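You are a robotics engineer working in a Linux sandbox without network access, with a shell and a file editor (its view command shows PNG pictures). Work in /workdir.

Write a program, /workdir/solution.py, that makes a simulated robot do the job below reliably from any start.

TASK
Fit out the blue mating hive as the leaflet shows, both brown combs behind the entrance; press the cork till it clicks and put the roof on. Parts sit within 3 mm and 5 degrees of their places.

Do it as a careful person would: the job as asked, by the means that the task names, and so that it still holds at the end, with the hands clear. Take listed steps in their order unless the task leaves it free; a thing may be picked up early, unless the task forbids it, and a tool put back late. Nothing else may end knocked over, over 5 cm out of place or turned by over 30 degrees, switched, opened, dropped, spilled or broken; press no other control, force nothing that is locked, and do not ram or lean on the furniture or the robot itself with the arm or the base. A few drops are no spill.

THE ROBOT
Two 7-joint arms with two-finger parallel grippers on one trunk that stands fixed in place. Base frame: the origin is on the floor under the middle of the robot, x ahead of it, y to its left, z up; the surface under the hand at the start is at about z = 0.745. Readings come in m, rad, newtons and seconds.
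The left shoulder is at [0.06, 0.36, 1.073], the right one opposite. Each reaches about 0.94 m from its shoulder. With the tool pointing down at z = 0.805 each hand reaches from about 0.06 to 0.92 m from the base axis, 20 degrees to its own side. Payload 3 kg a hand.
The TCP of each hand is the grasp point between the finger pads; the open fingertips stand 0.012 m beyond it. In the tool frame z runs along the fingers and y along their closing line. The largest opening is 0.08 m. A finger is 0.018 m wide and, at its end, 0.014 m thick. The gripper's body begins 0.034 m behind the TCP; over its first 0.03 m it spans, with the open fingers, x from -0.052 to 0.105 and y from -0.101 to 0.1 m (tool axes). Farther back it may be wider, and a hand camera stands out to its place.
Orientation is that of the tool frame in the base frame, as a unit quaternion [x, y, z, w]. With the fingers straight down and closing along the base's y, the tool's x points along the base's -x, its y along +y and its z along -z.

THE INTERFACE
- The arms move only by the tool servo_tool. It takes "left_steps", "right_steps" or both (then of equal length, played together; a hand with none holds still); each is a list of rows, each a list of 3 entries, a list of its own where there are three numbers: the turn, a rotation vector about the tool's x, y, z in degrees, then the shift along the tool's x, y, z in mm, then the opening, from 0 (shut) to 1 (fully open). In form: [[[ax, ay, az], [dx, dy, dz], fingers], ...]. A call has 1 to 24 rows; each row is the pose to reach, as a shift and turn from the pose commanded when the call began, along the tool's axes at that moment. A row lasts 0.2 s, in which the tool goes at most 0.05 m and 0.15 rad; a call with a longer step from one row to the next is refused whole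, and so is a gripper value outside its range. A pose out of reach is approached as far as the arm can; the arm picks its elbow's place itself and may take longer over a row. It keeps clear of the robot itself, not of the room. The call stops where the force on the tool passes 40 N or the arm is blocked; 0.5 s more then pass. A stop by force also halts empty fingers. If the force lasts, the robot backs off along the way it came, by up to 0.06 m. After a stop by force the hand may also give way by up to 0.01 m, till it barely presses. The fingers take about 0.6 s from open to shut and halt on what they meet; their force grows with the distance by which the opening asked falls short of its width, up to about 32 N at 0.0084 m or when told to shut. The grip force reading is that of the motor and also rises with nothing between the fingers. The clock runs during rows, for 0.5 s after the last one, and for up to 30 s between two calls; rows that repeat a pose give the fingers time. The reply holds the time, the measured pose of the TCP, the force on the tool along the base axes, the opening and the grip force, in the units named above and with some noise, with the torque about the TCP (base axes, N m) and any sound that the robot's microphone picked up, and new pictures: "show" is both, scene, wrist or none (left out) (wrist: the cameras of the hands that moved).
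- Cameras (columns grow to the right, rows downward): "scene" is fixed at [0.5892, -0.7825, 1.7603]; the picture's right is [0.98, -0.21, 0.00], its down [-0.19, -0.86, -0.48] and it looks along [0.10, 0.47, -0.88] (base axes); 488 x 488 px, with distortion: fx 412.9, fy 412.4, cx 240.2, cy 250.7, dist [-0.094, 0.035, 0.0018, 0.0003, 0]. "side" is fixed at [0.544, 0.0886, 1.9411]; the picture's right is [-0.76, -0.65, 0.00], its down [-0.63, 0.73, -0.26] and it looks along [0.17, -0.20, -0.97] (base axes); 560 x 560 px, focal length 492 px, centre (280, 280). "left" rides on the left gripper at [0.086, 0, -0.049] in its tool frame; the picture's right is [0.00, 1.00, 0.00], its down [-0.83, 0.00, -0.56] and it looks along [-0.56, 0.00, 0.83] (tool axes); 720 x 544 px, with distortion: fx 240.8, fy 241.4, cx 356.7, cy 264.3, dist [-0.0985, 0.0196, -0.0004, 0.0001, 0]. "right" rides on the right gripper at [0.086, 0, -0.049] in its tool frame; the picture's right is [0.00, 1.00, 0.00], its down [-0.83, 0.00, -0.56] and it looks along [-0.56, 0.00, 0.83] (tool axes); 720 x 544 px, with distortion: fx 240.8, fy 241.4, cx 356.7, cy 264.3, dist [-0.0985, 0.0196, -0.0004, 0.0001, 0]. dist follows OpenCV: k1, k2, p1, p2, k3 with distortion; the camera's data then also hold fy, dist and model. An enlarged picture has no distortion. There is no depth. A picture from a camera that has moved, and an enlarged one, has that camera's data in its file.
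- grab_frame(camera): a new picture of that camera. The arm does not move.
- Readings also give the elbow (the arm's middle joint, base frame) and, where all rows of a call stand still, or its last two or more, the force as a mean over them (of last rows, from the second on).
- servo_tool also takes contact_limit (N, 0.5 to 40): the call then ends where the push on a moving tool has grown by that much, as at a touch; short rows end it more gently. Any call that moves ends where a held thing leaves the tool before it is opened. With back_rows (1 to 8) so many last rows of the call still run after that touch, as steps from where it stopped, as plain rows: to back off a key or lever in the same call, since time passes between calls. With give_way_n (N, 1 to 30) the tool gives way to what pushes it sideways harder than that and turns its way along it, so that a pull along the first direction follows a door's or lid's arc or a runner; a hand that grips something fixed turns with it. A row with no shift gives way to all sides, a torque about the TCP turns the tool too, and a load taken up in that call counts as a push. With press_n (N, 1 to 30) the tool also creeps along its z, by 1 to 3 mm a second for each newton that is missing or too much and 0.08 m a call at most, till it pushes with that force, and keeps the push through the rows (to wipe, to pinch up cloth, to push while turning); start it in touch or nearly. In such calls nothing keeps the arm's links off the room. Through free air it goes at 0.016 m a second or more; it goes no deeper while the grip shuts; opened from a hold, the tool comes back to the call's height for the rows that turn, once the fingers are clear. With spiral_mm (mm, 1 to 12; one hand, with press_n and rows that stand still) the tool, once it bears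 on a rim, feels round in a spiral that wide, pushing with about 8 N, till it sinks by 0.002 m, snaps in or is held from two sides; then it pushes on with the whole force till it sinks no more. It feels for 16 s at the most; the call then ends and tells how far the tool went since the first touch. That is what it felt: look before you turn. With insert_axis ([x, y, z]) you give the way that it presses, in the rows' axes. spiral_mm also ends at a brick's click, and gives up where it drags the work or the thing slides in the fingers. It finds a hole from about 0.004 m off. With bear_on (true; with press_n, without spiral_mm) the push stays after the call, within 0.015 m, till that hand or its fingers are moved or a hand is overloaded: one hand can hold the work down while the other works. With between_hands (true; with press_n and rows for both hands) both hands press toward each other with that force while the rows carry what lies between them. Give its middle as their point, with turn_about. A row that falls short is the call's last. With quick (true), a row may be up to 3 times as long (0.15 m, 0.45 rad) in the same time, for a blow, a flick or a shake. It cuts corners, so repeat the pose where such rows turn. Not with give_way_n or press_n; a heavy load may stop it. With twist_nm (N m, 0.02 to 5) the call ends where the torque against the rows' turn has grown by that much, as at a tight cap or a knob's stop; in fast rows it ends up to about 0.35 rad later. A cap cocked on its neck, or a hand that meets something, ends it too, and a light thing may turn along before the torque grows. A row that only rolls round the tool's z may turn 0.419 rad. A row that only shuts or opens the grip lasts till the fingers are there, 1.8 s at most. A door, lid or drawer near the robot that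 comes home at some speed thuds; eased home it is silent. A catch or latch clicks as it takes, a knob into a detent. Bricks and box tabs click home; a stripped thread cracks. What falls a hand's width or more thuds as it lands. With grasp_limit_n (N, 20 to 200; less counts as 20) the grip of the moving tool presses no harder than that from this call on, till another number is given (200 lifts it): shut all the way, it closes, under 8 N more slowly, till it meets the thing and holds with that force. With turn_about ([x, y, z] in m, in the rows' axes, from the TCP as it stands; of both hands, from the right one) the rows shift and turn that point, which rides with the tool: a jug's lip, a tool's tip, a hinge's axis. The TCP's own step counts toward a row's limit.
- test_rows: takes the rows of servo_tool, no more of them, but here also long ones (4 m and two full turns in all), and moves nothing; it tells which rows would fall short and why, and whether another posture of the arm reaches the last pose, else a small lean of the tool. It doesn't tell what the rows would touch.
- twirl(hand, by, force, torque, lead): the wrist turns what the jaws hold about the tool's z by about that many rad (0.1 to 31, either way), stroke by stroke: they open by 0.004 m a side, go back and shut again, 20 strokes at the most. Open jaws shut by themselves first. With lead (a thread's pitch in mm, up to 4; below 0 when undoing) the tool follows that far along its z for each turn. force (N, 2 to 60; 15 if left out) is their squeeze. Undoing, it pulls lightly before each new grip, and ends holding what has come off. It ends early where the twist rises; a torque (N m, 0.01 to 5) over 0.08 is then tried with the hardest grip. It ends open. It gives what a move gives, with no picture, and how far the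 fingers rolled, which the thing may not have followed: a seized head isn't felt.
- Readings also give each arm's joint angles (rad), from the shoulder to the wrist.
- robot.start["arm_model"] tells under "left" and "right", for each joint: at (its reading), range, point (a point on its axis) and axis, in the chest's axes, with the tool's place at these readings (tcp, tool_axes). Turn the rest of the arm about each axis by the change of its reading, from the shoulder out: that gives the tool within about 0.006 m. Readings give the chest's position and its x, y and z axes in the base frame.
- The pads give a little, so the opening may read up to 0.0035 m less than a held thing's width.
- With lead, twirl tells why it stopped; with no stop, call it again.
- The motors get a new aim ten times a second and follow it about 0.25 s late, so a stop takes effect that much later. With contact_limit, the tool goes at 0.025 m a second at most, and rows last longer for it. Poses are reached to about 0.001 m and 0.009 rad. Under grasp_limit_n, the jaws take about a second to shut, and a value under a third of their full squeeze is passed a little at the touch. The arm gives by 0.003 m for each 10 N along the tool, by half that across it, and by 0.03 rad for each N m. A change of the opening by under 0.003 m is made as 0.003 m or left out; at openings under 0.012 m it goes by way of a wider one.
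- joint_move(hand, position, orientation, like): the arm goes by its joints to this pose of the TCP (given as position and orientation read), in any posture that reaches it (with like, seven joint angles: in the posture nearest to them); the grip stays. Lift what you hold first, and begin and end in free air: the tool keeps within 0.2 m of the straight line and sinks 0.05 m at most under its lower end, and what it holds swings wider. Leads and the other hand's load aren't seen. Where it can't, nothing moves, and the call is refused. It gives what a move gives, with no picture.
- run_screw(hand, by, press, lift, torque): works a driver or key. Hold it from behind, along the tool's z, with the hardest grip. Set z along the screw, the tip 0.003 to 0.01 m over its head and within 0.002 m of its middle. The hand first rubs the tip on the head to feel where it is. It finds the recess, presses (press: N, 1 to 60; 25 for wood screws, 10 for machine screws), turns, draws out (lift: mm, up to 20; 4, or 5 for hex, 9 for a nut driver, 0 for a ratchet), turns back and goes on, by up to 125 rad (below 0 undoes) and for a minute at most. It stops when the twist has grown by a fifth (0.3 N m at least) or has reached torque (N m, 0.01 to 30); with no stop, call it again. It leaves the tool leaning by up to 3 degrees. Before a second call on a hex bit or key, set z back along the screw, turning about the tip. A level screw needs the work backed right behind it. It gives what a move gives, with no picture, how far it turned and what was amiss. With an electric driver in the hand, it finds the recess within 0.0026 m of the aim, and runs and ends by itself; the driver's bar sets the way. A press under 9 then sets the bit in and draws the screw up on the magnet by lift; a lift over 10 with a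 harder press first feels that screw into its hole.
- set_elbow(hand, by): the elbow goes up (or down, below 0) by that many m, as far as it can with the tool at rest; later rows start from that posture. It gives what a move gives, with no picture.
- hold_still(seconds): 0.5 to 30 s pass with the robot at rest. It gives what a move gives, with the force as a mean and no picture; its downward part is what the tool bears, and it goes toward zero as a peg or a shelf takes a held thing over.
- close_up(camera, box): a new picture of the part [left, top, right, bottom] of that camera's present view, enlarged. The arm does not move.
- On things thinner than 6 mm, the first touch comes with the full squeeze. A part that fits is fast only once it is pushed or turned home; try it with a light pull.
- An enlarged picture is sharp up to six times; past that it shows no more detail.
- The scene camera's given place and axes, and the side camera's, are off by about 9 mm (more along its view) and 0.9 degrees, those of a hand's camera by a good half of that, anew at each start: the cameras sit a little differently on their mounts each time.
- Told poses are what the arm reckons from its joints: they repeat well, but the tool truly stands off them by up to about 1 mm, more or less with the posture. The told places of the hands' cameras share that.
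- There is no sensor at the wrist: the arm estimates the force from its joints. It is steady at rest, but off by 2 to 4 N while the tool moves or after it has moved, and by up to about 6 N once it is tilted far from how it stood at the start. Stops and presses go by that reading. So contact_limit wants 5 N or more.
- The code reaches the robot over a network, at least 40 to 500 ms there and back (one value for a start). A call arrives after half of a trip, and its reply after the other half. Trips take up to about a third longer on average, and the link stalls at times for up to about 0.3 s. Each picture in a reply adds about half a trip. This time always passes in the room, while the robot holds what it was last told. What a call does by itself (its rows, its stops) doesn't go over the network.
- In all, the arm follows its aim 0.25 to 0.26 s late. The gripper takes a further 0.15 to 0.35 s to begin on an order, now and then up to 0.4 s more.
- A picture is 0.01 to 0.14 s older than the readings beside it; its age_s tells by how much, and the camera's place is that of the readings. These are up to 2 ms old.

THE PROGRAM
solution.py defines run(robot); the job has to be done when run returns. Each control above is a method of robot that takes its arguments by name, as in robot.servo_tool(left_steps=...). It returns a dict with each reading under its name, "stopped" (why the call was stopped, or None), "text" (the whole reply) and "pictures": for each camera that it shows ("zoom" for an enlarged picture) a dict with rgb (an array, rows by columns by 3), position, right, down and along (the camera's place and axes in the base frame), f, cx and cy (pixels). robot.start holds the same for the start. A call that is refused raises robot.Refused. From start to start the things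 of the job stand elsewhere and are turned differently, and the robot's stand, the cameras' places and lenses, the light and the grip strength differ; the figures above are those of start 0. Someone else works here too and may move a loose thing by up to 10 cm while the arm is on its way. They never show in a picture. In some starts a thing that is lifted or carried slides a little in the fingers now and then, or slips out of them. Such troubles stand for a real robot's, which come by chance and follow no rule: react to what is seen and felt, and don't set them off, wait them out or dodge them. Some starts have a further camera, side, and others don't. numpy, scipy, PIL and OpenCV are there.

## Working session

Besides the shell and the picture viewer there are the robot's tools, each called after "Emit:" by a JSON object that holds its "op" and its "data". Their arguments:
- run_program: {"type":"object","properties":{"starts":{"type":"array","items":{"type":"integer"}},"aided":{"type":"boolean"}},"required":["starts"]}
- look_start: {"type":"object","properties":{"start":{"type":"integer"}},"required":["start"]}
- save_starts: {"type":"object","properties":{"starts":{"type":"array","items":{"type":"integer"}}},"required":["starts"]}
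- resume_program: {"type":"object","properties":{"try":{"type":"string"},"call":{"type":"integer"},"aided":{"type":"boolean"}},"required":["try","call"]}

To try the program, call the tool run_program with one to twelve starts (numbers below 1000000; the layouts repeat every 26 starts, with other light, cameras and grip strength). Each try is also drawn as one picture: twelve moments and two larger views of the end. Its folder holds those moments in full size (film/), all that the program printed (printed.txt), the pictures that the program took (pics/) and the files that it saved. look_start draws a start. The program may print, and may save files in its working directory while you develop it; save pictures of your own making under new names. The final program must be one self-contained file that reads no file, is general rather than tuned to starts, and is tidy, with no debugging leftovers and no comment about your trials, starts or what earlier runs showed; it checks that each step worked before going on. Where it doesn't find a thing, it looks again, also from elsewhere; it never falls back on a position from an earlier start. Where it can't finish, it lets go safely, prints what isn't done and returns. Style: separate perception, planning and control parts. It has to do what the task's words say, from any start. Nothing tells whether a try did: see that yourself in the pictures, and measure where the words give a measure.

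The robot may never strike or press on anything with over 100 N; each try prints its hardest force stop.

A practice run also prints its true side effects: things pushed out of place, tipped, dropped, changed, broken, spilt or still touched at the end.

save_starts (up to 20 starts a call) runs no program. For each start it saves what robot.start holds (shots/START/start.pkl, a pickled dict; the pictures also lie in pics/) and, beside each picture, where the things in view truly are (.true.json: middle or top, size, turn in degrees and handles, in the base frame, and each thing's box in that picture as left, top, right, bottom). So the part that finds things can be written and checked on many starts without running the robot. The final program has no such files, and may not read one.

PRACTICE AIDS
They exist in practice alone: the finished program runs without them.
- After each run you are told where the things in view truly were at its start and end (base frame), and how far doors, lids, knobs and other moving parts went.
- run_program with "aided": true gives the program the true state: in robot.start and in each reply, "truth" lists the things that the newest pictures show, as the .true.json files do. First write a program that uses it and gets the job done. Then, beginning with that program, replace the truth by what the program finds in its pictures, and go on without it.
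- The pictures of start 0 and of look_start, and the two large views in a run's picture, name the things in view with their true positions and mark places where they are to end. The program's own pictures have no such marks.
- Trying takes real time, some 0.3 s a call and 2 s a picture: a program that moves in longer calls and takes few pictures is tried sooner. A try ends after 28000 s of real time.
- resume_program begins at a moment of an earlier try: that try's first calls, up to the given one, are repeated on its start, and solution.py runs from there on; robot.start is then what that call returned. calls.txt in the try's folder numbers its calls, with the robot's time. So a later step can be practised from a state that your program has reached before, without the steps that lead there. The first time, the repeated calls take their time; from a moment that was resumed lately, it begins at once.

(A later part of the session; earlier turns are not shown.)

```bash
cd /workdir; cat src/j_skills* src/k_job*
```

```text
# ======================================================================================
# Control, part 3: picking, inserting, pressing and dragging
# ======================================================================================

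HIVE_TOP = TABLE + KINDS["hive"].solid.high[2]
SIDESTEPS = np.array([(0, 0, 0), (0, 0, 0), (0.8, 0.8, 0), (-0.8, -0.8, 0), (0.8, -0.8, 0), (-0.8, 0.8, 0)]) * MM
PUSHES = (20, 30)   # N


class Hands:
    def __init__(self, scout):
        self.scout, self.mover, self.world = scout, scout.mover, scout.world

    def grip(self, arm, name, start, grasp):
        """Shut the jaws on a thing; start is the twin of its pose that the grasp refers to."""
        world = self.world
        hold = inverse(world[name].pose) @ start @ grasp.hold
        arm.opening = grasp.opening
        self.mover.travel(arm, start @ grasp.hold @ shift(z=-grasp.standoff))
        self.scout.sight(arm, name)
        world.unsure.add(name)
        self.mover.lower(arm, arm.aim_for(world[name].pose @ hold) @ shift(z=-grasp.standoff))
        self.scout.sight(arm, name)
        tool = arm.aim_for(world[name].pose @ hold)
        self.mover.grope(arm, [tool @ shift(z=-grasp.standoff), tool], 3.5 * MM)
        arm.set_fingers(0, grasp_limit_n=min(KINDS[name].squeeze, grasp.squeeze))
        arm.held, arm.grasp = body_of(name, inverse(grasp.hold)), grasp
        if not arm.holding:
            self.let_go(arm)
            raise Setback(f"the jaws missed the {name}")
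        world.unsure.discard(name)

    def let_go(self, arm):
        arm.held = None
        arm.set_fingers(max(arm.grasp.opening, arm.width + 4 * MM))
        back = arm.aim @ shift(z=-STANDOFF)
        arm.move(creep(arm.aim, back, 8 * MM) + line(back, self.mover.over(arm, moved(back, EZ * 45 * MM))))

    def pick(self, name, leg):
        arm = leg.arm
        self.grip(arm, name, leg.start, leg.grasp)
        self.world.take(name)
        loose = moved(arm.aim, EZ * 20 * MM)
        arm.move(creep(arm.aim, loose, 5 * MM) + line(loose, self.mover.over(arm, loose)))

    def slide(self, name, leg):
        """Take a thing by its wall and slide it over the table to the leg's place."""
        arm, world = leg.arm, self.world
        self.grip(arm, name, leg.start, leg.grasp)
        hold = inverse(world[name].pose) @ arm.aim
        try:
            arm.feel([at @ hold for at in creep(world[name].pose, leg.where.seat, 5 * MM)], 20)
        finally:
            world.put(name, arm.tool @ inverse(hold))
            world.unsure.add(name)
            self.let_go(arm)

    def draw_out(self, name, leg):
        """Take a part out of a tight spot and set it down in the open."""
        arm = leg.arm
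        self.grip(arm, name, leg.start, leg.grasp)
        self.world.take(name)
        arm.feel(creep(arm.aim, arm.aim @ shift(z=-leg.grasp.standoff), 4 * MM), 12)
        if not arm.holding:
            raise Setback(f"the {name} slipped from the fingers")
        self.put_aside(arm)

    def put_aside(self, arm):
        """Set the part in the hand down on a roomy spot of the table."""
        name = arm.held.name
        tool = plan_setting_down(Planner(self.world, self.mover.arms, name, LEAFLET[name]), arm)
        self.mover.travel(arm, tool)
        arm.feel(creep(arm.aim, tool, 4 * MM))
        self.world.put(name, arm.load.pose)
        self.world.unsure.add(name)
        self.let_go(arm)

    def tool_for(self, arm, where, height):
        """The tool's pose that has the part this far above its seat."""
        return moved(self.world.goal(where) @ inverse(arm.held.pose), EZ * height)

    def line_up(self, arm, where, height):
        """Bring the part to this height above its seat, and measure there how the two stand."""
        goal = self.tool_for(arm, where, height)
        if where.base:
            goal = moved(goal, self.world[where.base].pose[:3, :3] @ where.wide)
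        if distance(goal, arm.aim) > 0.2 * MM:
            self.mover.lower(arm, goal)
        self.scout.take_aim(arm, where)

    def release_height(self, arm, where):
        """How far above the seat the fingers have room to open."""
        relief = Relief(self.world.without())
        rise = float(relief.gripper_rise(self.tool_for(arm, where, 0)[None], arm.grasp.opening, 1)[0])
        if rise > where.drop + 3 * MM:
            raise Setback(f"the {arm.held.name} has shifted in the fingers")
        return rise + 1 * MM if rise > 1 * MM else max(rise, 0.4 * MM)

    def deliver(self, leg):
        """Carry the part in the hand to the leg's place, put it in and let go."""
        arm, where, name = leg.arm, leg.where, leg.arm.held.name
        self.mover.travel(arm, self.tool_for(arm, where, where.entry + 20 * MM))
        clear = HIVE_TOP + 12 * MM - body_of(name, self.world.goal(where)).corners[:, 2].min()
        if clear > where.entry + 25 * MM:
            self.line_up(arm, where, clear)
        for sidestep in SIDESTEPS:
            self.line_up(arm, where, max(where.entry, self.release_height(arm, where)) + 6 * MM)
            if self.insert(arm, where, sidestep):
                self.world.put(name, self.world.goal(where))
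                self.let_go(arm)
                return
        if where.base:
            self.world.unsure.add(self.world.root(where.base))
        raise Setback(f"the {name} did not go in")

    def insert(self, arm, where, sidestep):
        """One straight way down to the seat; tells whether the part got there or fell, and draws it back if not."""
        rise = self.release_height(arm, where)
        heights = np.unique(np.maximum([where.entry + 4 * MM, where.entry - 6 * MM, rise + 4 * MM, rise], rise))[::-1]
        stops = [moved(arm.aim_for(self.tool_for(arm, where, height)), sidestep) for height in heights]
        arm.move(creep(arm.aim, stops[0], 2 * MM) + stops[:1])
        rows = []
        for start, end in zip(stops, stops[1:]):
            rows += creep(start, end, 1.5 * MM if start is stops[0] or end is stops[-1] else 5 * MM)
        arm.feel(rows)
        if not arm.holding or arm.tool[2, 3] - stops[-1][2, 3] < (2.5 if where.base else 8) * MM:
            return True
        arm.move(creep(arm.aim, at_least(arm.aim, stops[0][2, 3] + 2 * MM), 4 * MM))
        return False

    def touch(self, arm, tool, name):
        """Set the shut fingertips on a thing, as at this pose; tells whether they met it."""
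        arm.opening, hold = 0, inverse(self.world[name].pose) @ tool
        self.mover.travel(arm, tool)
        self.scout.sight(arm, self.world.root(name))
        tool = pose(tool[:3, :3], (self.world[name].pose @ hold)[:3, 3])
        self.mover.lower(arm, moved(tool, EZ * 6 * MM))
        return arm.feel(creep(arm.aim, moved(tool, -EZ * 11 * MM), 1.2 * MM), 6)

    def press(self, name):
        """Press a part down into its seat with the shut fingertips."""
        body = self.world[name]
        top = np.r_[body.middle[:2], body.corners[:, 2].max()]
        arm, tool = fingertip_pose(self.mover.arms, Relief(self.world.without()), top)
        if self.touch(arm, tool, name):
            for force in PUSHES:
                if not arm.clicked:
                    arm.bear_down([arm.aim] * 6, force)
            if not arm.clicked:
                arm.feel(creep(arm.aim, moved(arm.aim, -EZ * 6 * MM), 0.4 * MM), 8)
            arm.ease_off()
        self.mover.rise(arm)

    def stroke(self, arm, tool, name, way, force):
        """Draw a thing along this way with the shut fingertips pressed on its top, as at this pose."""
        if self.touch(arm, tool, name):
            self.world.unsure.add(name)
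            for share in (0, 0.5, 0.5) if norm(way) > 20 * MM else (0, 1):
                rows = creep(arm.aim, moved(arm.aim, share * way), min(norm(way) / 5, 3 * MM))
                arm.bear_down(rows + rows[-1:] * 2, force)
            self.world.put(name, moved(self.world[name].pose, way))
            arm.ease_off()
        self.mover.rise(arm)

    def drag(self, name):
        """Draw a thing to a handier place; tells whether a hand can get at it to do so."""
        plan = plan_drag(self.world, self.mover.arms, name)
        if plan:
            arm, tool, way = plan
            self.stroke(arm, tool, name, way, 8)
            self.world.unsure.add(name)
        return plan is not None

    def shove(self, name, shove):
        """Push a thing along the table with the side of the fingers."""
        arm, start = shove.arm, shove.tool @ shift(z=-DRAW)
        arm.opening = shove.opening
        self.mover.travel(arm, start)
        self.scout.sight(arm, name)
        self.world.unsure.add(name)
        self.mover.lower(arm, arm.aim_for(start))
        self.mover.grope(arm, [arm.aim_for(shove.tool)], 3.5 * MM)
        arm.feel(creep(arm.aim, moved(arm.aim, shove.way), 3 * MM))
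        self.world.put(name, moved(self.world[name].pose, (arm.tool - shove.tool)[:3, 3] * (1, 1, 0)))
        free = moved(arm.aim, -3 * MM * unit(shove.way))
        arm.move([free] + creep(free, free @ shift(z=-DRAW), 8 * MM))
        self.mover.rise(arm)

    def centre(self, name):
        """Slide a part toward the middle of its seat."""
        spot, way = plan_centring(self.world, name)
        arm, tool = fingertip_pose(self.mover.arms, Relief(self.world.without()), spot + way / 2)
        self.stroke(arm, moved(tool, -way / 2), name, way, 5)
        self.scout.check_seat(arm, name, LEAFLET[name])
# ======================================================================================
# The job: the leaflet's steps, each one checked
# ======================================================================================

MOST_TRIES = 16
MOST_NUDGES = 4


class Job:
    def __init__(self, robot):
        self.world = World()
        self.mover = Mover(robot, self.world)
        self.scout = Scout(self.mover)
        self.hands = Hands(self.scout)
        self.done = []
        self.failed = []        # grasps that came to nothing
        self.fumbles = 0        # setbacks with the present grip
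        self.nudges = 0

    @property
    def loaded_arm(self):
        return next((arm for arm in self.mover.arms if arm.held), None)

    def refresh(self, name):
        """Find again whatever may have moved, and the part that is needed next."""
        world = self.world
        if name not in world.bodies and not self.loaded_arm:
            world.unsure.add(name)
        for other in SURVEY_ORDER:
            if other in world.unsure:
                self.scout.find(other)

    def make_room(self):
        """Slide the hive to where the arms can do the rest of the job better; tells whether there is such a place."""
        leg = plan_hive_move(self.world, self.mover.arms, self.failed)
        if leg:
            self.failed.append(leg.grasp)
            self.hands.slide("hive", leg)
        return leg is not None

    def dig_out(self, name):
        """Draw, drag or push a part out of a tight spot, or lift away what hems it in; tells whether there is a way to."""
        world, arms = self.world, self.mover.arms
        leg = plan_drawing_out(world, arms, name, self.failed)
        doubtful = leg is None or leg.cost > SURE_DRAW
        if doubtful and KINDS[name].solid.radius > 45 * MM and self.hands.drag(name):
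            return True
        if doubtful and (shove := plan_shove(world, arms, name, self.failed)):
            self.failed.append(Grasp(inverse(world[name].pose) @ shove.tool, 0, 0))
            self.hands.shove(name, shove)
        elif doubtful and (clearing := plan_clearing(world, arms, name, self.failed)):
            self.hands.pick(*clearing)
            self.hands.put_aside(clearing[1].arm)
        elif leg:
            self.failed.append(leg.grasp)
            self.hands.draw_out(name, leg)
        else:
            return False
        return True

    def unblock(self, name, planner):
        """Move a part that no grasp can take to its place, or else the hive."""
        world = self.world
        loose = name not in world.bases and not KINDS[name].lid and np.isfinite(planner.endings.min())
        far = way_into_reach(self.mover.arms, world[name])[1].any()
        if (loose and self.dig_out(name)) or (far and self.hands.drag(name)):
            return
        if world.near_its_place(name):
            self.hands.press(name)
            world.unsure.add(name)
        elif not (self.make_room() or self.hands.drag(name)):
            world.unsure.add(name)
            raise Setback("no hand can get at it")

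    def carry(self, name):
        """Bring a part one leg nearer to its place."""
        planner, arm = Planner(self.world, self.mover.arms, name, LEAFLET[name]), self.loaded_arm
        if arm and (arm.held.name != name or (self.fumbles >= 2 and KINDS[name].rests)):
            return self.hands.put_aside(arm)
        leg = planner.from_hand(arm) if arm else planner.from_table(self.failed)
        if leg is None:
            return self.hands.put_aside(arm) if arm else self.unblock(name, planner)
        if not arm:
            if KINDS[name].lid:
                self.scout.measure(leg.arm, "hive")
            self.failed.append(leg.grasp)
            self.fumbles = 0
            self.hands.pick(name, leg)
        self.hands.deliver(leg)
        self.failed.clear()
        if leg.where.base:
            self.scout.check_seat(leg.arm, name, leg.where)
        else:
            self.world.unsure.add(name)

    def recover(self):
        """After a setback: note a part that was lost, and draw the hands up."""
        for arm in self.mover.arms:
            if arm.held and not arm.holding:
                self.world.put(arm.held.name, set_down(arm.held.solid, arm.load.pose, TABLE + BOARD))
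                self.world.unsure.add(arm.held.name)
                arm.held = None
            self.fumbles += arm.held is not None
            self.mover.rise(arm)

    def is_seated(self, name):
        return self.world.bases.get(name) == LEAFLET[name].base and name not in self.world.unsure

    def is_done(self, name):
        if not self.is_seated(name):
            return False
        if LEAFLET[name].roomy:
            return self.nudges >= MOST_NUDGES or plan_centring(self.world, name) is None
        return name != "cork" or any(arm.clicked for arm in self.mover.arms)

    def bring_home(self, name):
        """Centre a seated part that has play, or press it in."""
        if LEAFLET[name].roomy:
            self.nudges += 1
            self.hands.centre(name)
        else:
            self.hands.press(name)

    def step(self, name):
        """Tells whether the part came to sit in its place."""
        if name in self.world.bodies and name not in self.world.bases and tilt_of(self.world[name].pose) > 15 * DEG:
            self.world.unsure.add(name)
        for arm in self.mover.arms:
            arm.clicked = False
        for _ in range(MOST_TRIES):
            try:
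                self.refresh(name)
                if not self.is_seated(name):
                    self.carry(name)
                elif not self.is_done(name):
                    self.bring_home(name)
            except Setback as setback:
                print(f"{name}: {setback}")
                self.recover()
            if self.is_done(name):
                return True
        return False

    def prepare(self):
        """See to it that the hive stands well."""
        for _ in range(MOST_TRIES):
            try:
                self.refresh("hive")
                self.make_room()
                return
            except Setback as setback:
                print(f"hive: {setback}")
                self.recover()

    def run(self):
        self.scout.survey()
        self.prepare()
        for name in LEAFLET:
            if not self.step(name):
                break
            self.done.append(name)

    def finish(self):
        for arm in self.mover.arms:
            try:
                if arm.held:
                    self.hands.put_aside(arm)
                self.mover.park(arm)
            except Setback as setback:
                print(setback)
        missing = [name for name in LEAFLET if name not in self.done]
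        print("Not done: " + ", ".join(missing) if missing else "The hive is fitted out.")


def run(robot):
    job = Job(robot)
    try:
        job.run()
    except Setback as setback:
        print(f"Stopped: {setback}")
    job.finish()
```

```bash
cd /workdir; cat src/g1* src/g2* src/f_k*
```

```text
# ======================================================================================
# Planning, part 2: room to move and places to look from
# ======================================================================================

EASY_SPAN = 0.775       # up to this far from its shoulder, a hand can point straight down


class Relief:
    """The height of what stands on the table, on a millimetre grid."""
    CORNER, SIZE = np.array([0.3, -1.0]), np.array([900, 1800])

    def __init__(self, bodies):
        self.heights, self.widened, self.rooms = np.full(self.SIZE, TABLE, np.float32), {}, {}
        for body in bodies:
            for piece in body.solid.pieces:
                self.add(piece, body.pose)

    def cells(self, points):
        return np.clip(np.rint((points[..., :2] - self.CORNER) / MM).astype(int), 0, self.SIZE - 1)

    def add(self, piece, at):
        cells = self.cells(apply(at, piece.points))
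        window = tuple(slice(low, high + 1) for low, high in zip(cells.min(0), cells.max(0)))
        grid = np.stack(np.mgrid[window], axis=-1) * MM + self.CORNER
        normals = piece.normals @ at[:3, :3].T
        under = normals[:, 2] < -1e-6
        levels = ((piece.offsets + normals @ at[:3, 3] - grid @ normals[:, :2].T)
                  / np.where(under, normals[:, 2], np.maximum(normals[:, 2], 1e-6)))
        top, bottom = levels[..., ~under].min(2), levels[..., under].max(2)
        self.heights[window] = np.maximum(self.heights[window], np.where(top >= bottom, top, 0))

    def under(self, points, margin_mm=0, sign=1):
        """The greatest height (times the sign) within a margin of each point."""
        if (margin_mm, sign) not in self.widened:
            shape = cv2.MORPH_ELLIPSE if margin_mm < 10 else cv2.MORPH_RECT
            kernel = cv2.getStructuringElement(shape, (2 * margin_mm + 1,) * 2)
            self.widened[margin_mm, sign] = cv2.dilate(sign * self.heights, kernel)
        cells = self.cells(points)
        return self.widened[margin_mm, sign][cells[..., 0], cells[..., 1]]

    def rise(self, frames, points, margin_mm):
        """How far each frame has to go up for its points to be clear."""
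        placed = apply_all(frames, points)
        return (self.under(placed, margin_mm) - placed[..., 2]).max(1)

    def gripper_rise(self, tools, opening, margin_mm):
        fingers = self.rise(tools, finger_solid(round(opening / MM)).skin(3 * MM), margin_mm)
        return np.maximum(fingers, self.rise(tools, PALM.skin(11 * MM), margin_mm + 4) + 1 * MM) + margin_mm * MM / 2

    def hides(self, eyes, target):
        """From which of these points the target can't be seen."""
        sight = target + np.linspace(0.06, 1, 40)[:, None, None] * (eyes - target)
        return (self.under(sight) > sight[..., 2]).any(0)

    def room(self, points, height):
        """How far each point lies from anything that is higher than this."""
        if height not in self.rooms:
            clear = (self.heights <= TABLE + height).astype(np.uint8)
            self.rooms[height] = cv2.distanceTransform(clear, cv2.DIST_L2, 5) * MM
        cells = self.cells(points)
        return self.rooms[height][cells[..., 0], cells[..., 1]]

    def crowding(self, points):
        """How much of the table around each point is taken up by things that stand higher than the boards."""
        taken = np.argwhere(self.heights[::4, ::4] > TABLE + 2 * BOARD) * 4 * MM + self.CORNER
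        spread = np.linalg.norm(points[..., None, :2] - taken, axis=-1) / (45 * MM)
        return np.exp(-spread ** 2 / 2).sum(-1) * (4 / 45) ** 2 / (2 * np.pi)


def poses_at(turn, spots):
    poses = np.tile(turn, (len(spots), 1, 1))
    poses[:, :3, 3] += spots
    return poses


def remoteness(arms, points):
    """A cost for points that grows toward the end of these arms' reach."""
    return sum(ramp(arm.chain.span(points), 0.68, 0.88) for arm in arms)


def awkwardness(relief, arm, points):
    """A cost for places to take a thing from."""
    return (3 * ramp(relief.room(points, 2 * BOARD), 0.12, 0) + 12 * relief.crowding(points)
            + 2 * remoteness([arm], points) + 40 * np.maximum(arm.chain.span(points) - EASY_SPAN + 0.02, 0))


def scattered(spots, costs, count=4):
    """The indices of the best spots that lie well apart."""
    for _ in range(count):
        if np.isfinite(costs).any():
            yield costs.argmin()
            costs = np.where(np.linalg.norm(spots - spots[costs.argmin()], axis=1) < 70 * MM, np.inf, costs)


def level_poses(world, relief, arms, solid, turn):
    """Poses of a thing, turned like this, on some of the roomiest level spots; with the cost of each spot."""
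    spots = world.table_spots()
    spots[:, 2] = relief.under(spots)
    spots = spots[spots[:, 2] < TABLE + BOARD + 2 * MM]
    costs = (2 * remoteness(arms, spots) + 3 * ramp(relief.room(spots, 2 * BOARD), 0.14, 0)
             + 2 * ramp(world.overhang(spots), -0.06, 0))
    poses = poses_at(set_down(solid, pose(turn) @ shift(*-solid.centre), 0), spots)
    footprints = apply_all(poses, solid.skin(solid.radius / 5))
    level = ((relief.under(footprints, 12).max(1) < spots[:, 2] + 1.5 * MM)
             & (-relief.under(footprints, 12, -1).max(1) > spots[:, 2] - 1.5 * MM))
    return [(poses[k], costs[k]) for k in scattered(spots, np.where(level, costs, np.inf))]


def safe_level(arm, tools, ceiling):
    """The height that the TCP has to keep for the gripper, turned like these, and its load to pass over everything."""
    points = [PALM.points, finger_solid(round(max(arm.width, arm.opening) / MM)).points]
    if arm.held:
        points.append(arm.held.corners)
    tools = np.array(tools)
    return ceiling + float((tools[:, 2, 3] - apply_all(tools, np.vstack(points))[..., 2].min(1)).max())


def at_least(tool, level):
    return moved(tool, EZ * max(level - tool[2, 3], 0))


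def viewpoint(arm, target, heading, height, ceiling, relief=None):
    """A tool pose in reach from which the camera sees the target, as nearly as may be from that side and height."""
    tools, costs = [], []
    for turn, ahead, aside, scale in itertools.product(np.arange(-180, 180, 20) * DEG, (0.4, 0.15, 0.7),
                                                       (0, -0.45, 0.45, -0.9, 0.9), (1, 1.4, 1.9)):
        eye = target + rot(EZ, heading + turn) @ np.array([-ahead, aside, 1]) * height * scale
        tools.append(tool_pose(eye, heading + turn) @ shift(*-CAMERA_ON_TOOL[:3, 3]))
        costs.append(abs(turn) * 1.5 + abs(ahead - 0.4) * 2 + abs(aside) * 1.5 + (scale - 1) * 2)
    tools, costs = np.array(tools), np.array(costs)
    tools[:, 2, 3] = np.maximum(tools[:, 2, 3], safe_level(arm, tools[:1], ceiling))
    if relief:
        costs += 3 * relief.hides(apply_all(tools, CAMERA_ON_TOOL[None, :3, 3])[:, 0], target)
    if arm.held:
        eye = CAMERA_ON_TOOL[:3, 3]
        sights = np.einsum("nij,ni->nj", tools[:, :3, :3], target - tools[:, :3, 3]) - eye
        costs += 5 * (cast(eye, unit(sights), [arm.held])[3] >= 0)
    costs += arm.chain.strain(tools) / 2 + np.where(tools[:, 0, 3] < 0.4, np.inf, 0)
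    ranked = np.argsort(costs)[:min(np.isfinite(costs).sum(), 60)]
    return next(iter(tools[ranked[arm.chain.reaches(tools[ranked])]]), None) if len(ranked) else None


def watches(tool, target):
    """Whether the camera has this point well in view from a distance."""
    seen = apply(inverse(tool @ CAMERA_ON_TOOL), target)
    return 0.33 < seen[2] < 0.6 and abs(seen[0]) < 0.5 * seen[2] and -0.6 * seen[2] < seen[1] < 0.1 * seen[2]


def watching_pose(arm, target, facing, ceiling):
    """A pose on the arm's own side from which it sees the target from low down, best along the facing line."""
    tools, costs = [], []
    for azimuth, way in itertools.product(np.arange(60, 131, 10) * DEG, (0.35, 0.42)):
        heading = np.copysign(azimuth, arm.chain.shoulder[1]) + np.pi
        sight = rot(EZ, heading) @ EX
        tool = tool_pose(np.r_[(target - way * sight)[:2], 0], heading, sight - EZ)
        tools.append(at_least(tool, safe_level(arm, [tool], ceiling + 50 * MM)))
        costs.append(abs(azimuth - 100 * DEG) + 5 * way - 2 * abs(sight @ facing))
    tools = np.array(tools)
    own_side = np.sign(arm.chain.shoulder[1]) * tools[:, 1, 3] > -0.15
    costs = np.where(arm.chain.reaches(tools) & own_side & (tools[:, 0, 3] > 0.45), costs, np.inf)
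    return tools[costs.argmin()] if np.isfinite(costs.min()) else None


def in_the_way(other, start, goal):
    """Whether an idle arm stands near, or on the wrong side of, the working hand's way."""
    way = np.linspace(start[:3, 3], goal[:3, 3], 12) - other.aim[:3, 3]
    side = np.sign(other.chain.shoulder[1])
    return np.linalg.norm(way[:, :2], axis=1).min() < 0.26 or (side * way[:, 1]).max() > -0.15


def parking_pose(arm):
    return tool_pose(arm.chain.shoulder + (0.56, np.copysign(0.26, arm.chain.shoulder[1]), 0.04), 0)
# ======================================================================================
# Planning, part 3: grasps, and which one takes a part to its place
# ======================================================================================

MOST_LEAN = 56 * DEG
CARRY_LEVEL = CLEAR_LEVEL + 0.08
STANDOFF = 30 * MM      # the last stretch to a grasp runs along the fingers
REGRASP_COST = 6.0


@dataclass(eq=False)
class Grasp:
    hold: np.ndarray        # the tool's pose in the thing's frame
    width: float
    opening: float
    cost: float = 0.0
    standoff: float = STANDOFF
    slack: float = 4 * MM   # how far the width of the shut jaws may be off
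    squeeze: float = 200


@functools.lru_cache(maxsize=None)
def swept_points(width, opening):
    """Points in the space that the gripper passes through on its way in and while it shuts."""
    profile = [(x * half, z) for half, z in ((9.3, -50), (9.3, 9), (6.5, 11.8)) for x in (-1, 1)]
    lanes = Solid(prism(profile, (side * (width / 2 + 1), side * (opening / 2 + 15.3)), "robot") for side in (-1, 1))
    return np.vstack([lanes.skin(3.5 * MM), finger_solid(round(opening)).skin(6 * MM), PALM.skin(12 * MM)])


@functools.lru_cache(maxsize=None)
def grasps_of(kind):
    """All ways to take the thing at its sites, from every side and at three depths, that it leaves room for."""
    grasps = []
    for site in kind.sites:
        across, opening, tried = np.roll(site.closing, 1), max(site.width + site.play, 13), []
        for angle, flip, (depth, cost) in itertools.product(np.arange(0, 360, site.step) * DEG, (1, -1),
                                                            ((8, 0.7), (5, 0.3), (1, 0.0))):
            closing, approach = flip * site.closing, rot(site.closing, angle) @ across
            hold = pose(np.column_stack([np.cross(closing, approach), closing, approach]),
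                        (site.point - depth * approach) * MM)
            tried.append(Grasp(hold, site.width * MM, opening * MM, site.cost + cost))
        swept = apply_all(np.array([grasp.hold for grasp in tried]), swept_points(site.width, opening))
        grasps += itertools.compress(tried, kind.solid.gaps(swept, 1 * MM).min(1) > 0.4 * MM)
    return grasps


class Berth:
    """How the gripper fits round a thing at one pose, for each twin of that pose (rows) and each grasp (columns).

    It may let go up to drop above the pose, and from just above there its camera should see the target.
    """

    def __init__(self, name, at, grasps, relief, drop, target):
        self.twins, self.relief = twins_of(name, at), relief
        self.tools = self.twins[:, None] @ np.array([grasp.hold for grasp in grasps])
        self.cost, self.rise = np.full(self.tools.shape[:2], np.inf), np.zeros(self.tools.shape[:2])
        openings = np.array([grasp.opening for grasp in grasps])
        for opening in np.unique(openings):
            chosen = (lean_of(self.tools) < MOST_LEAN) & (openings == opening)
            self.rise[chosen] = np.maximum(relief.gripper_rise(self.tools[chosen], opening, 1), 0)
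            chosen &= self.rise <= drop
            self.tools[chosen, 2, 3] += self.rise[chosen]
            low = self.tools[chosen]
            barred = np.maximum(*(relief.gripper_rise(low @ shift(z=-back), opening, 1)
                                  for back in (STANDOFF / 2, STANDOFF))) > 0
            tight = relief.gripper_rise(low, opening, 3) > 0
            eyes = apply_all(low, CAMERA_ON_TOOL[None, :3, 3])[:, 0] + EZ * max(target[2] - at[2, 3], 0.02)
            self.cost[chosen] = np.where(barred, np.inf, 1.2 * tight + 2.5 * relief.hides(eyes, target))
        self.cost += self.rise / (8 * MM) + [grasp.cost / 2 for grasp in grasps]

    def rating(self, chain):
        cost = self.cost + chain.strain(self.tools)
        chosen = np.isfinite(cost)
        if chosen.any():
            low, high = self.tools[chosen], self.tools[chosen]
            high[:, 2, 3] = CARRY_LEVEL
            able = chain.reaches(np.concatenate([low, high]), self.relief).reshape(2, -1).all(0)
            cost[chosen] += np.where(able, 0, np.inf)
        best = cost.argmin(0)
        return Rating(cost.min(0), self.twins[best])


@dataclass
class Rating:
    """For one arm and each grasp of a thing at a pose: what it costs, and the twin of that pose to use."""
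    cost: np.ndarray
    twin: np.ndarray


@dataclass
class Leg:
    """One carry of a part: by which arm and grasp, from which pose and to which place."""
    cost: float
    arm: object
    grasp: Grasp
    start: np.ndarray
    where: Place


class Planner:
    """Finds how to bring one part to its place: in one carry, or by putting it down for a new grip."""

    def __init__(self, world, arms, name, final):
        self.world, self.arms, self.name, self.final = world, arms, name, final
        self.kind, self.relief = KINDS[name], Relief(world.without(name, *world.riders(name)))
        self.grasps = grasps_of(self.kind)
        for rider in world.riders(name):
            solid, into = KINDS[rider].solid, inverse(world[rider].pose) @ world[name].pose
            self.grasps = [grasp for grasp in self.grasps if solid.gaps(apply(
                into @ grasp.hold, swept_points(grasp.width / MM, grasp.opening / MM)), 1 * MM).min() > 0.4 * MM]

    def taking(self, at):
        body = body_of(self.name, at)
        return Berth(self.name, at, self.grasps, self.relief, 0, np.r_[body.middle[:2], body.corners[:, 2].max()])

    def putting(self, where, grasps):
        goal = self.world.goal(where)
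        bottom = goal[:3, 3] if where.base else body_of(self.name, goal).middle
        return Berth(self.name, goal, grasps, self.relief, where.drop, bottom + EZ * (where.entry + 6 * MM))

    def costs(self, berth):
        """The cost of each grasp (columns) for each arm (rows)."""
        return np.array([berth.rating(arm.chain).cost for arm in self.arms])

    def endings(self):
        return self.costs(self.putting(self.final, self.grasps))

    def onward(self, at):
        """The cost of bringing the part from this pose to its place in one carry."""
        return (self.costs(self.taking(at)) + self.endings).min()

    def stopovers(self):
        """Places to put the part down, with a cost: its empty stands, and roomy spots for each way to turn it."""
        world = self.world
        taken = [body.middle for body in world.without(self.name)]
        for stand in world.stands(self.name):
            if min(norm(body_of(self.name, world.goal(stand)).middle - middle) for middle in taken) > 20 * MM:
                yield stand, REGRASP_COST
        for up, yaw in itertools.product(self.kind.rests, np.arange(0, 360, 45) * DEG):
            for at, cost in level_poses(world, self.relief, self.arms, self.kind.solid, rot(EZ, yaw) @ align(up, EZ)):
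                yield Place(None, at, drop=13 * MM), REGRASP_COST + cost / 2

    def takings(self):
        """Each stopover, with what it costs each arm to take the part from there by each grasp."""
        return [(where, self.costs(self.taking(self.world.goal(where))) + cost) for where, cost in self.stopovers()]

    def detours(self):
        """Like endings, but the part may be put down once on its way."""
        direct = [(where, (taking + self.endings).min()) for where, taking in self.takings]
        return np.min([self.endings, *(self.costs(self.putting(where, self.grasps)) + cost
                                       for where, cost in direct if np.isfinite(cost))], axis=0)

    @property
    def routes(self):
        """Each stopover, with the cost of going on from there to the part's place; the cheapest first."""
        return sorted(((where, (taking + self.detours).min()) for where, taking in self.takings), key=lambda x: x[1])

    def best_leg(self, grasps, holds):
        """The best first carry, given for each arm a Rating of how it can come to hold the part by these grasps."""
        def leg_to(where):
            berth, legs = self.putting(where, grasps), []
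            base = self.world[where.base].pose if where.base else np.eye(4)
            for arm, hold in holds.items():
                putting = berth.rating(arm.chain)
                k = int((hold.cost + putting.cost).argmin())
                legs.append(Leg(hold.cost[k] + putting.cost[k], arm, grasps[k], hold.twin[k],
                                replace(where, seat=inverse(base) @ putting.twin[k])))
            return min(legs, key=lambda leg: leg.cost)

        best = leg_to(self.final)
        for where, onward in self.routes if best.cost > REGRASP_COST + 5 else ():
            if onward < best.cost:
                leg = leg_to(where)
                best = min(best, replace(leg, cost=leg.cost + onward), key=lambda leg: leg.cost)
        return best if np.isfinite(best.cost) else None

    def from_table(self, failed):
        """Grasps that are like one that failed cost more."""
        if not self.grasps:
            return None
        berth = self.taking(self.world[self.name].pose)
        berth.cost += [sum(1.5 * (angle_between(grasp.hold, other.hold) < 20 * DEG) + (grasp is other)
                           for other in failed) for grasp in self.grasps]
        holds = {arm: berth.rating(arm.chain) for arm in self.arms}
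        able = np.isfinite([hold.cost for hold in holds.values()]).any(0)
        if not able.any():
            return None
        holds = {arm: Rating(hold.cost[able], hold.twin[able]) for arm, hold in holds.items()}
        return self.best_leg(list(itertools.compress(self.grasps, able)), holds)

    def lifting(self):
        """The easiest way to take the part up, as a leg with no place to go to; or None."""
        berth = self.taking(self.world[self.name].pose)
        legs = [Leg(hold.cost.min(), arm, self.grasps[hold.cost.argmin()], hold.twin[hold.cost.argmin()], None)
                for arm in self.arms for hold in [berth.rating(arm.chain)]]
        return min((leg for leg in legs if np.isfinite(leg.cost)), key=lambda leg: leg.cost, default=None)

    def from_hand(self, arm):
        grasp = replace(arm.grasp, hold=inverse(arm.held.pose))
        return self.best_leg([grasp], {arm: Rating(np.zeros(1), arm.load.pose[None])})
# ======================================================================================
# Planning, part 1: what the arms can reach, and paths for the tool
# ======================================================================================

DOWN = np.diag([-1.0, 1, -1])
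MOST_TWIST = 150 * DEG


def wrap(angle):
    return (angle + np.pi) % (2 * np.pi) - np.pi


def tool_pose(position, heading, direction=-EZ):
    """The tool pointing in a direction; at heading 0 and straight down, its camera looks ahead."""
    return pose(align(-EZ, direction) @ rot(EZ, heading) @ DOWN, position)


def heading_of(tools):
    return np.arctan2(-tools[..., 1, 0] - tools[..., 0, 1], tools[..., 1, 1] - tools[..., 0, 0])


def lean_of(tools):
    return np.arccos(np.clip(-tools[..., 2, 2], -1, 1))


def capped(vectors, longest):
    return vectors * np.minimum(1, longest / np.maximum(np.linalg.norm(vectors, axis=-1, keepdims=True), 1e-9))


class Chain:
    """The joints of one arm."""

    def __init__(self, start, side):
        model, chest = start["arm_model"][side], pose(np.array(start["chest axes"]).T, start["chest position"])
        self.points, self.axes = apply(chest, model["point"]), unit(np.array(model["axis"]) @ chest[:3, :3].T)
        self.tool = chest @ pose(Rotation.from_matrix(np.array(model["tool_axes"]).T).as_matrix(), model["tcp"])
        self.at, limits = np.array(model["at"]), np.array(model["range"])
        self.low, self.high = limits[:, 0] + 0.1, limits[:, 1] - 0.1
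        self.shoulder = self.points[0]
        self.girth = 70 * MM    # how far the middle of the forearm has to stay above things
        self.middle_twist = (heading_of(self.tool) - self.bearing(self.tool[:3, 3])
                             + np.sign(self.axes[6, 2]) * (limits[6].mean() - self.at[6]))

    def bearing(self, points):
        return np.arctan2(points[..., 1] - self.shoulder[1], points[..., 0] - self.shoulder[0])

    def span(self, points):
        return np.linalg.norm((points - self.shoulder)[..., :2], axis=-1)

    def twist(self, tools):
        """How far the wrist's last joint stands off the middle of its range."""
        return wrap(heading_of(tools) - self.bearing(tools[..., :3, 3]) - self.middle_twist)

    def strain(self, tools):
        """A cost for tool poses that grows toward the ends of the arm's range, and is infinite well past them."""
        twist, stretch = np.abs(self.twist(tools)), self.span(tools[..., :3, 3] - 0.2 * tools[..., :3, 2])
        cost = (lean_of(tools) / (38 * DEG)) ** 2 + (twist / (130 * DEG)) ** 4 + 2 * ramp(stretch, 0.73, 0.8)
        return np.where((twist < MOST_TWIST) & (stretch < 0.8), cost, np.inf)

    def forward(self, joints):
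        """The tool's axes and place, and each joint's axis and point, for many postures."""
        turn, offset, axes, points = np.tile(np.eye(3), (len(joints), 1, 1)), np.zeros((len(joints), 3)), [], []
        for axis, point, change in zip(self.axes, self.points, (joints - self.at).T):
            axes.append(turn @ axis)
            points.append(turn @ point + offset)
            turn = turn @ Rotation.from_rotvec(change[:, None] * axis).as_matrix()
            offset = points[-1] - turn @ point
        return turn @ self.tool[:3, :3], turn @ self.tool[:3, 3] + offset, np.stack(axes, 1), np.stack(points, 1)

    def postures(self, tools, spare):
        """Joint angles for these tool poses, pushed out by the spare; and which of the poses they meet."""
        goals = tools[:, :3, 3] + spare * unit(tools[:, :3, 3] - 0.2 * tools[:, :3, 2] - self.shoulder)
        joints = np.tile(self.at, (len(tools), 1))
        joints[:, 0] += np.sign(self.axes[0, 2]) * (self.bearing(goals) - self.bearing(self.tool[:3, 3]))
        joints[:, 6] += np.sign(self.axes[6, 2]) * (self.twist(tools) - self.twist(self.tool))
        willing = np.array([1, 1, 0.4, 1, 1, 1, 1])
        for _ in range(30):
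            turn, place, axes, points = self.forward(np.clip(joints, self.low, self.high, out=joints))
            miss = goals - place
            slant = Rotation.from_matrix(tools[:, :3, :3] @ turn.transpose(0, 2, 1)).as_rotvec()
            jacobian = np.concatenate([np.cross(axes, place[:, None] - points), 0.3 * axes], axis=2) * willing[:, None]
            error = np.hstack([capped(miss, 0.06), 0.3 * capped(slant, 0.2)])
            pull = np.linalg.solve(jacobian.transpose(0, 2, 1) @ jacobian + 3e-4 * np.eye(6), error[..., None])
            joints += capped((jacobian @ pull)[..., 0] * willing, 0.5)
        return joints, (np.linalg.norm(miss, axis=1) < 1 * MM) & (np.linalg.norm(slant, axis=1) < 0.4 * DEG)

    def forearm(self, joints):
        """The middles of some balls that hold the forearm's lower end, which bulges toward the other arm."""
        _, _, axes, points = self.forward(joints)
        inward = axes[:, 5] * -np.sign(self.shoulder[1] * self.axes[5, 1])
        upward = axes[:, 4] * np.sign(self.axes[4] @ (self.points[3] - self.points[5]))
        return np.stack([points[:, 5] + aside * inward + back * upward
                         for aside, back in ((0, 0), (0.075, 0), (0.06, 0.08), (0.04, 0.16), (0, 0.22))], axis=1)

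    def reaches(self, tools, relief=None, spare=6 * MM):
        """Which of these tool poses the arm can take, with some reach to spare and its forearm clear of the relief."""
        joints, met = self.postures(tools, spare)
        if relief:
            balls = self.forearm(joints)
            met &= (balls[..., 2] - relief.under(balls, 50) > self.girth).all(1)
        return met & (np.abs(self.twist(tools)) < MOST_TWIST)

    def sweep(self, start, end, pivot=np.zeros(3)):
        """A way between two tool poses that turns within the wrist's range, the pivot going straight."""
        ends = np.array([start, end])
        first, last = self.twist(ends) + self.bearing(ends[:, :3, 3]) + self.middle_twist

        def at(share):
            direction = (1 - share) * start[:3, 2] + share * end[:3, 2]
            result = tool_pose((1 - share) * apply(start, pivot) + share * apply(end, pivot),
                               first + share * (last - first), direction)
            return result @ shift(*-pivot)
        return at


def eased(way):
    """Rows along a way (a function from 0..1 to poses) that start and end gently."""
    samples = [way(share) for share in np.linspace(0, 1, 13)]
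    strides = 12 * max(max(distance(a, b) / 0.046, angle_between(a, b) / 0.14) for a, b in zip(samples, samples[1:]))
    for count in itertools.count(1):
        speeds = np.minimum(np.minimum(np.arange(1, count + 1), np.arange(count, 0, -1)) / 3, 1)
        if speeds.sum() >= strides:
            return [way(share) for share in np.cumsum(speeds) / speeds.sum()]


def line(start, end):
    return eased(functools.partial(between, start, end))


def creep(start, end, stride):
    """Rows at an even pace."""
    count = int(np.ceil(max(distance(start, end) / stride, angle_between(start, end) / (1.5 * DEG), 1)))
    return [between(start, end, k / count) for k in range(1, count + 1)]
```

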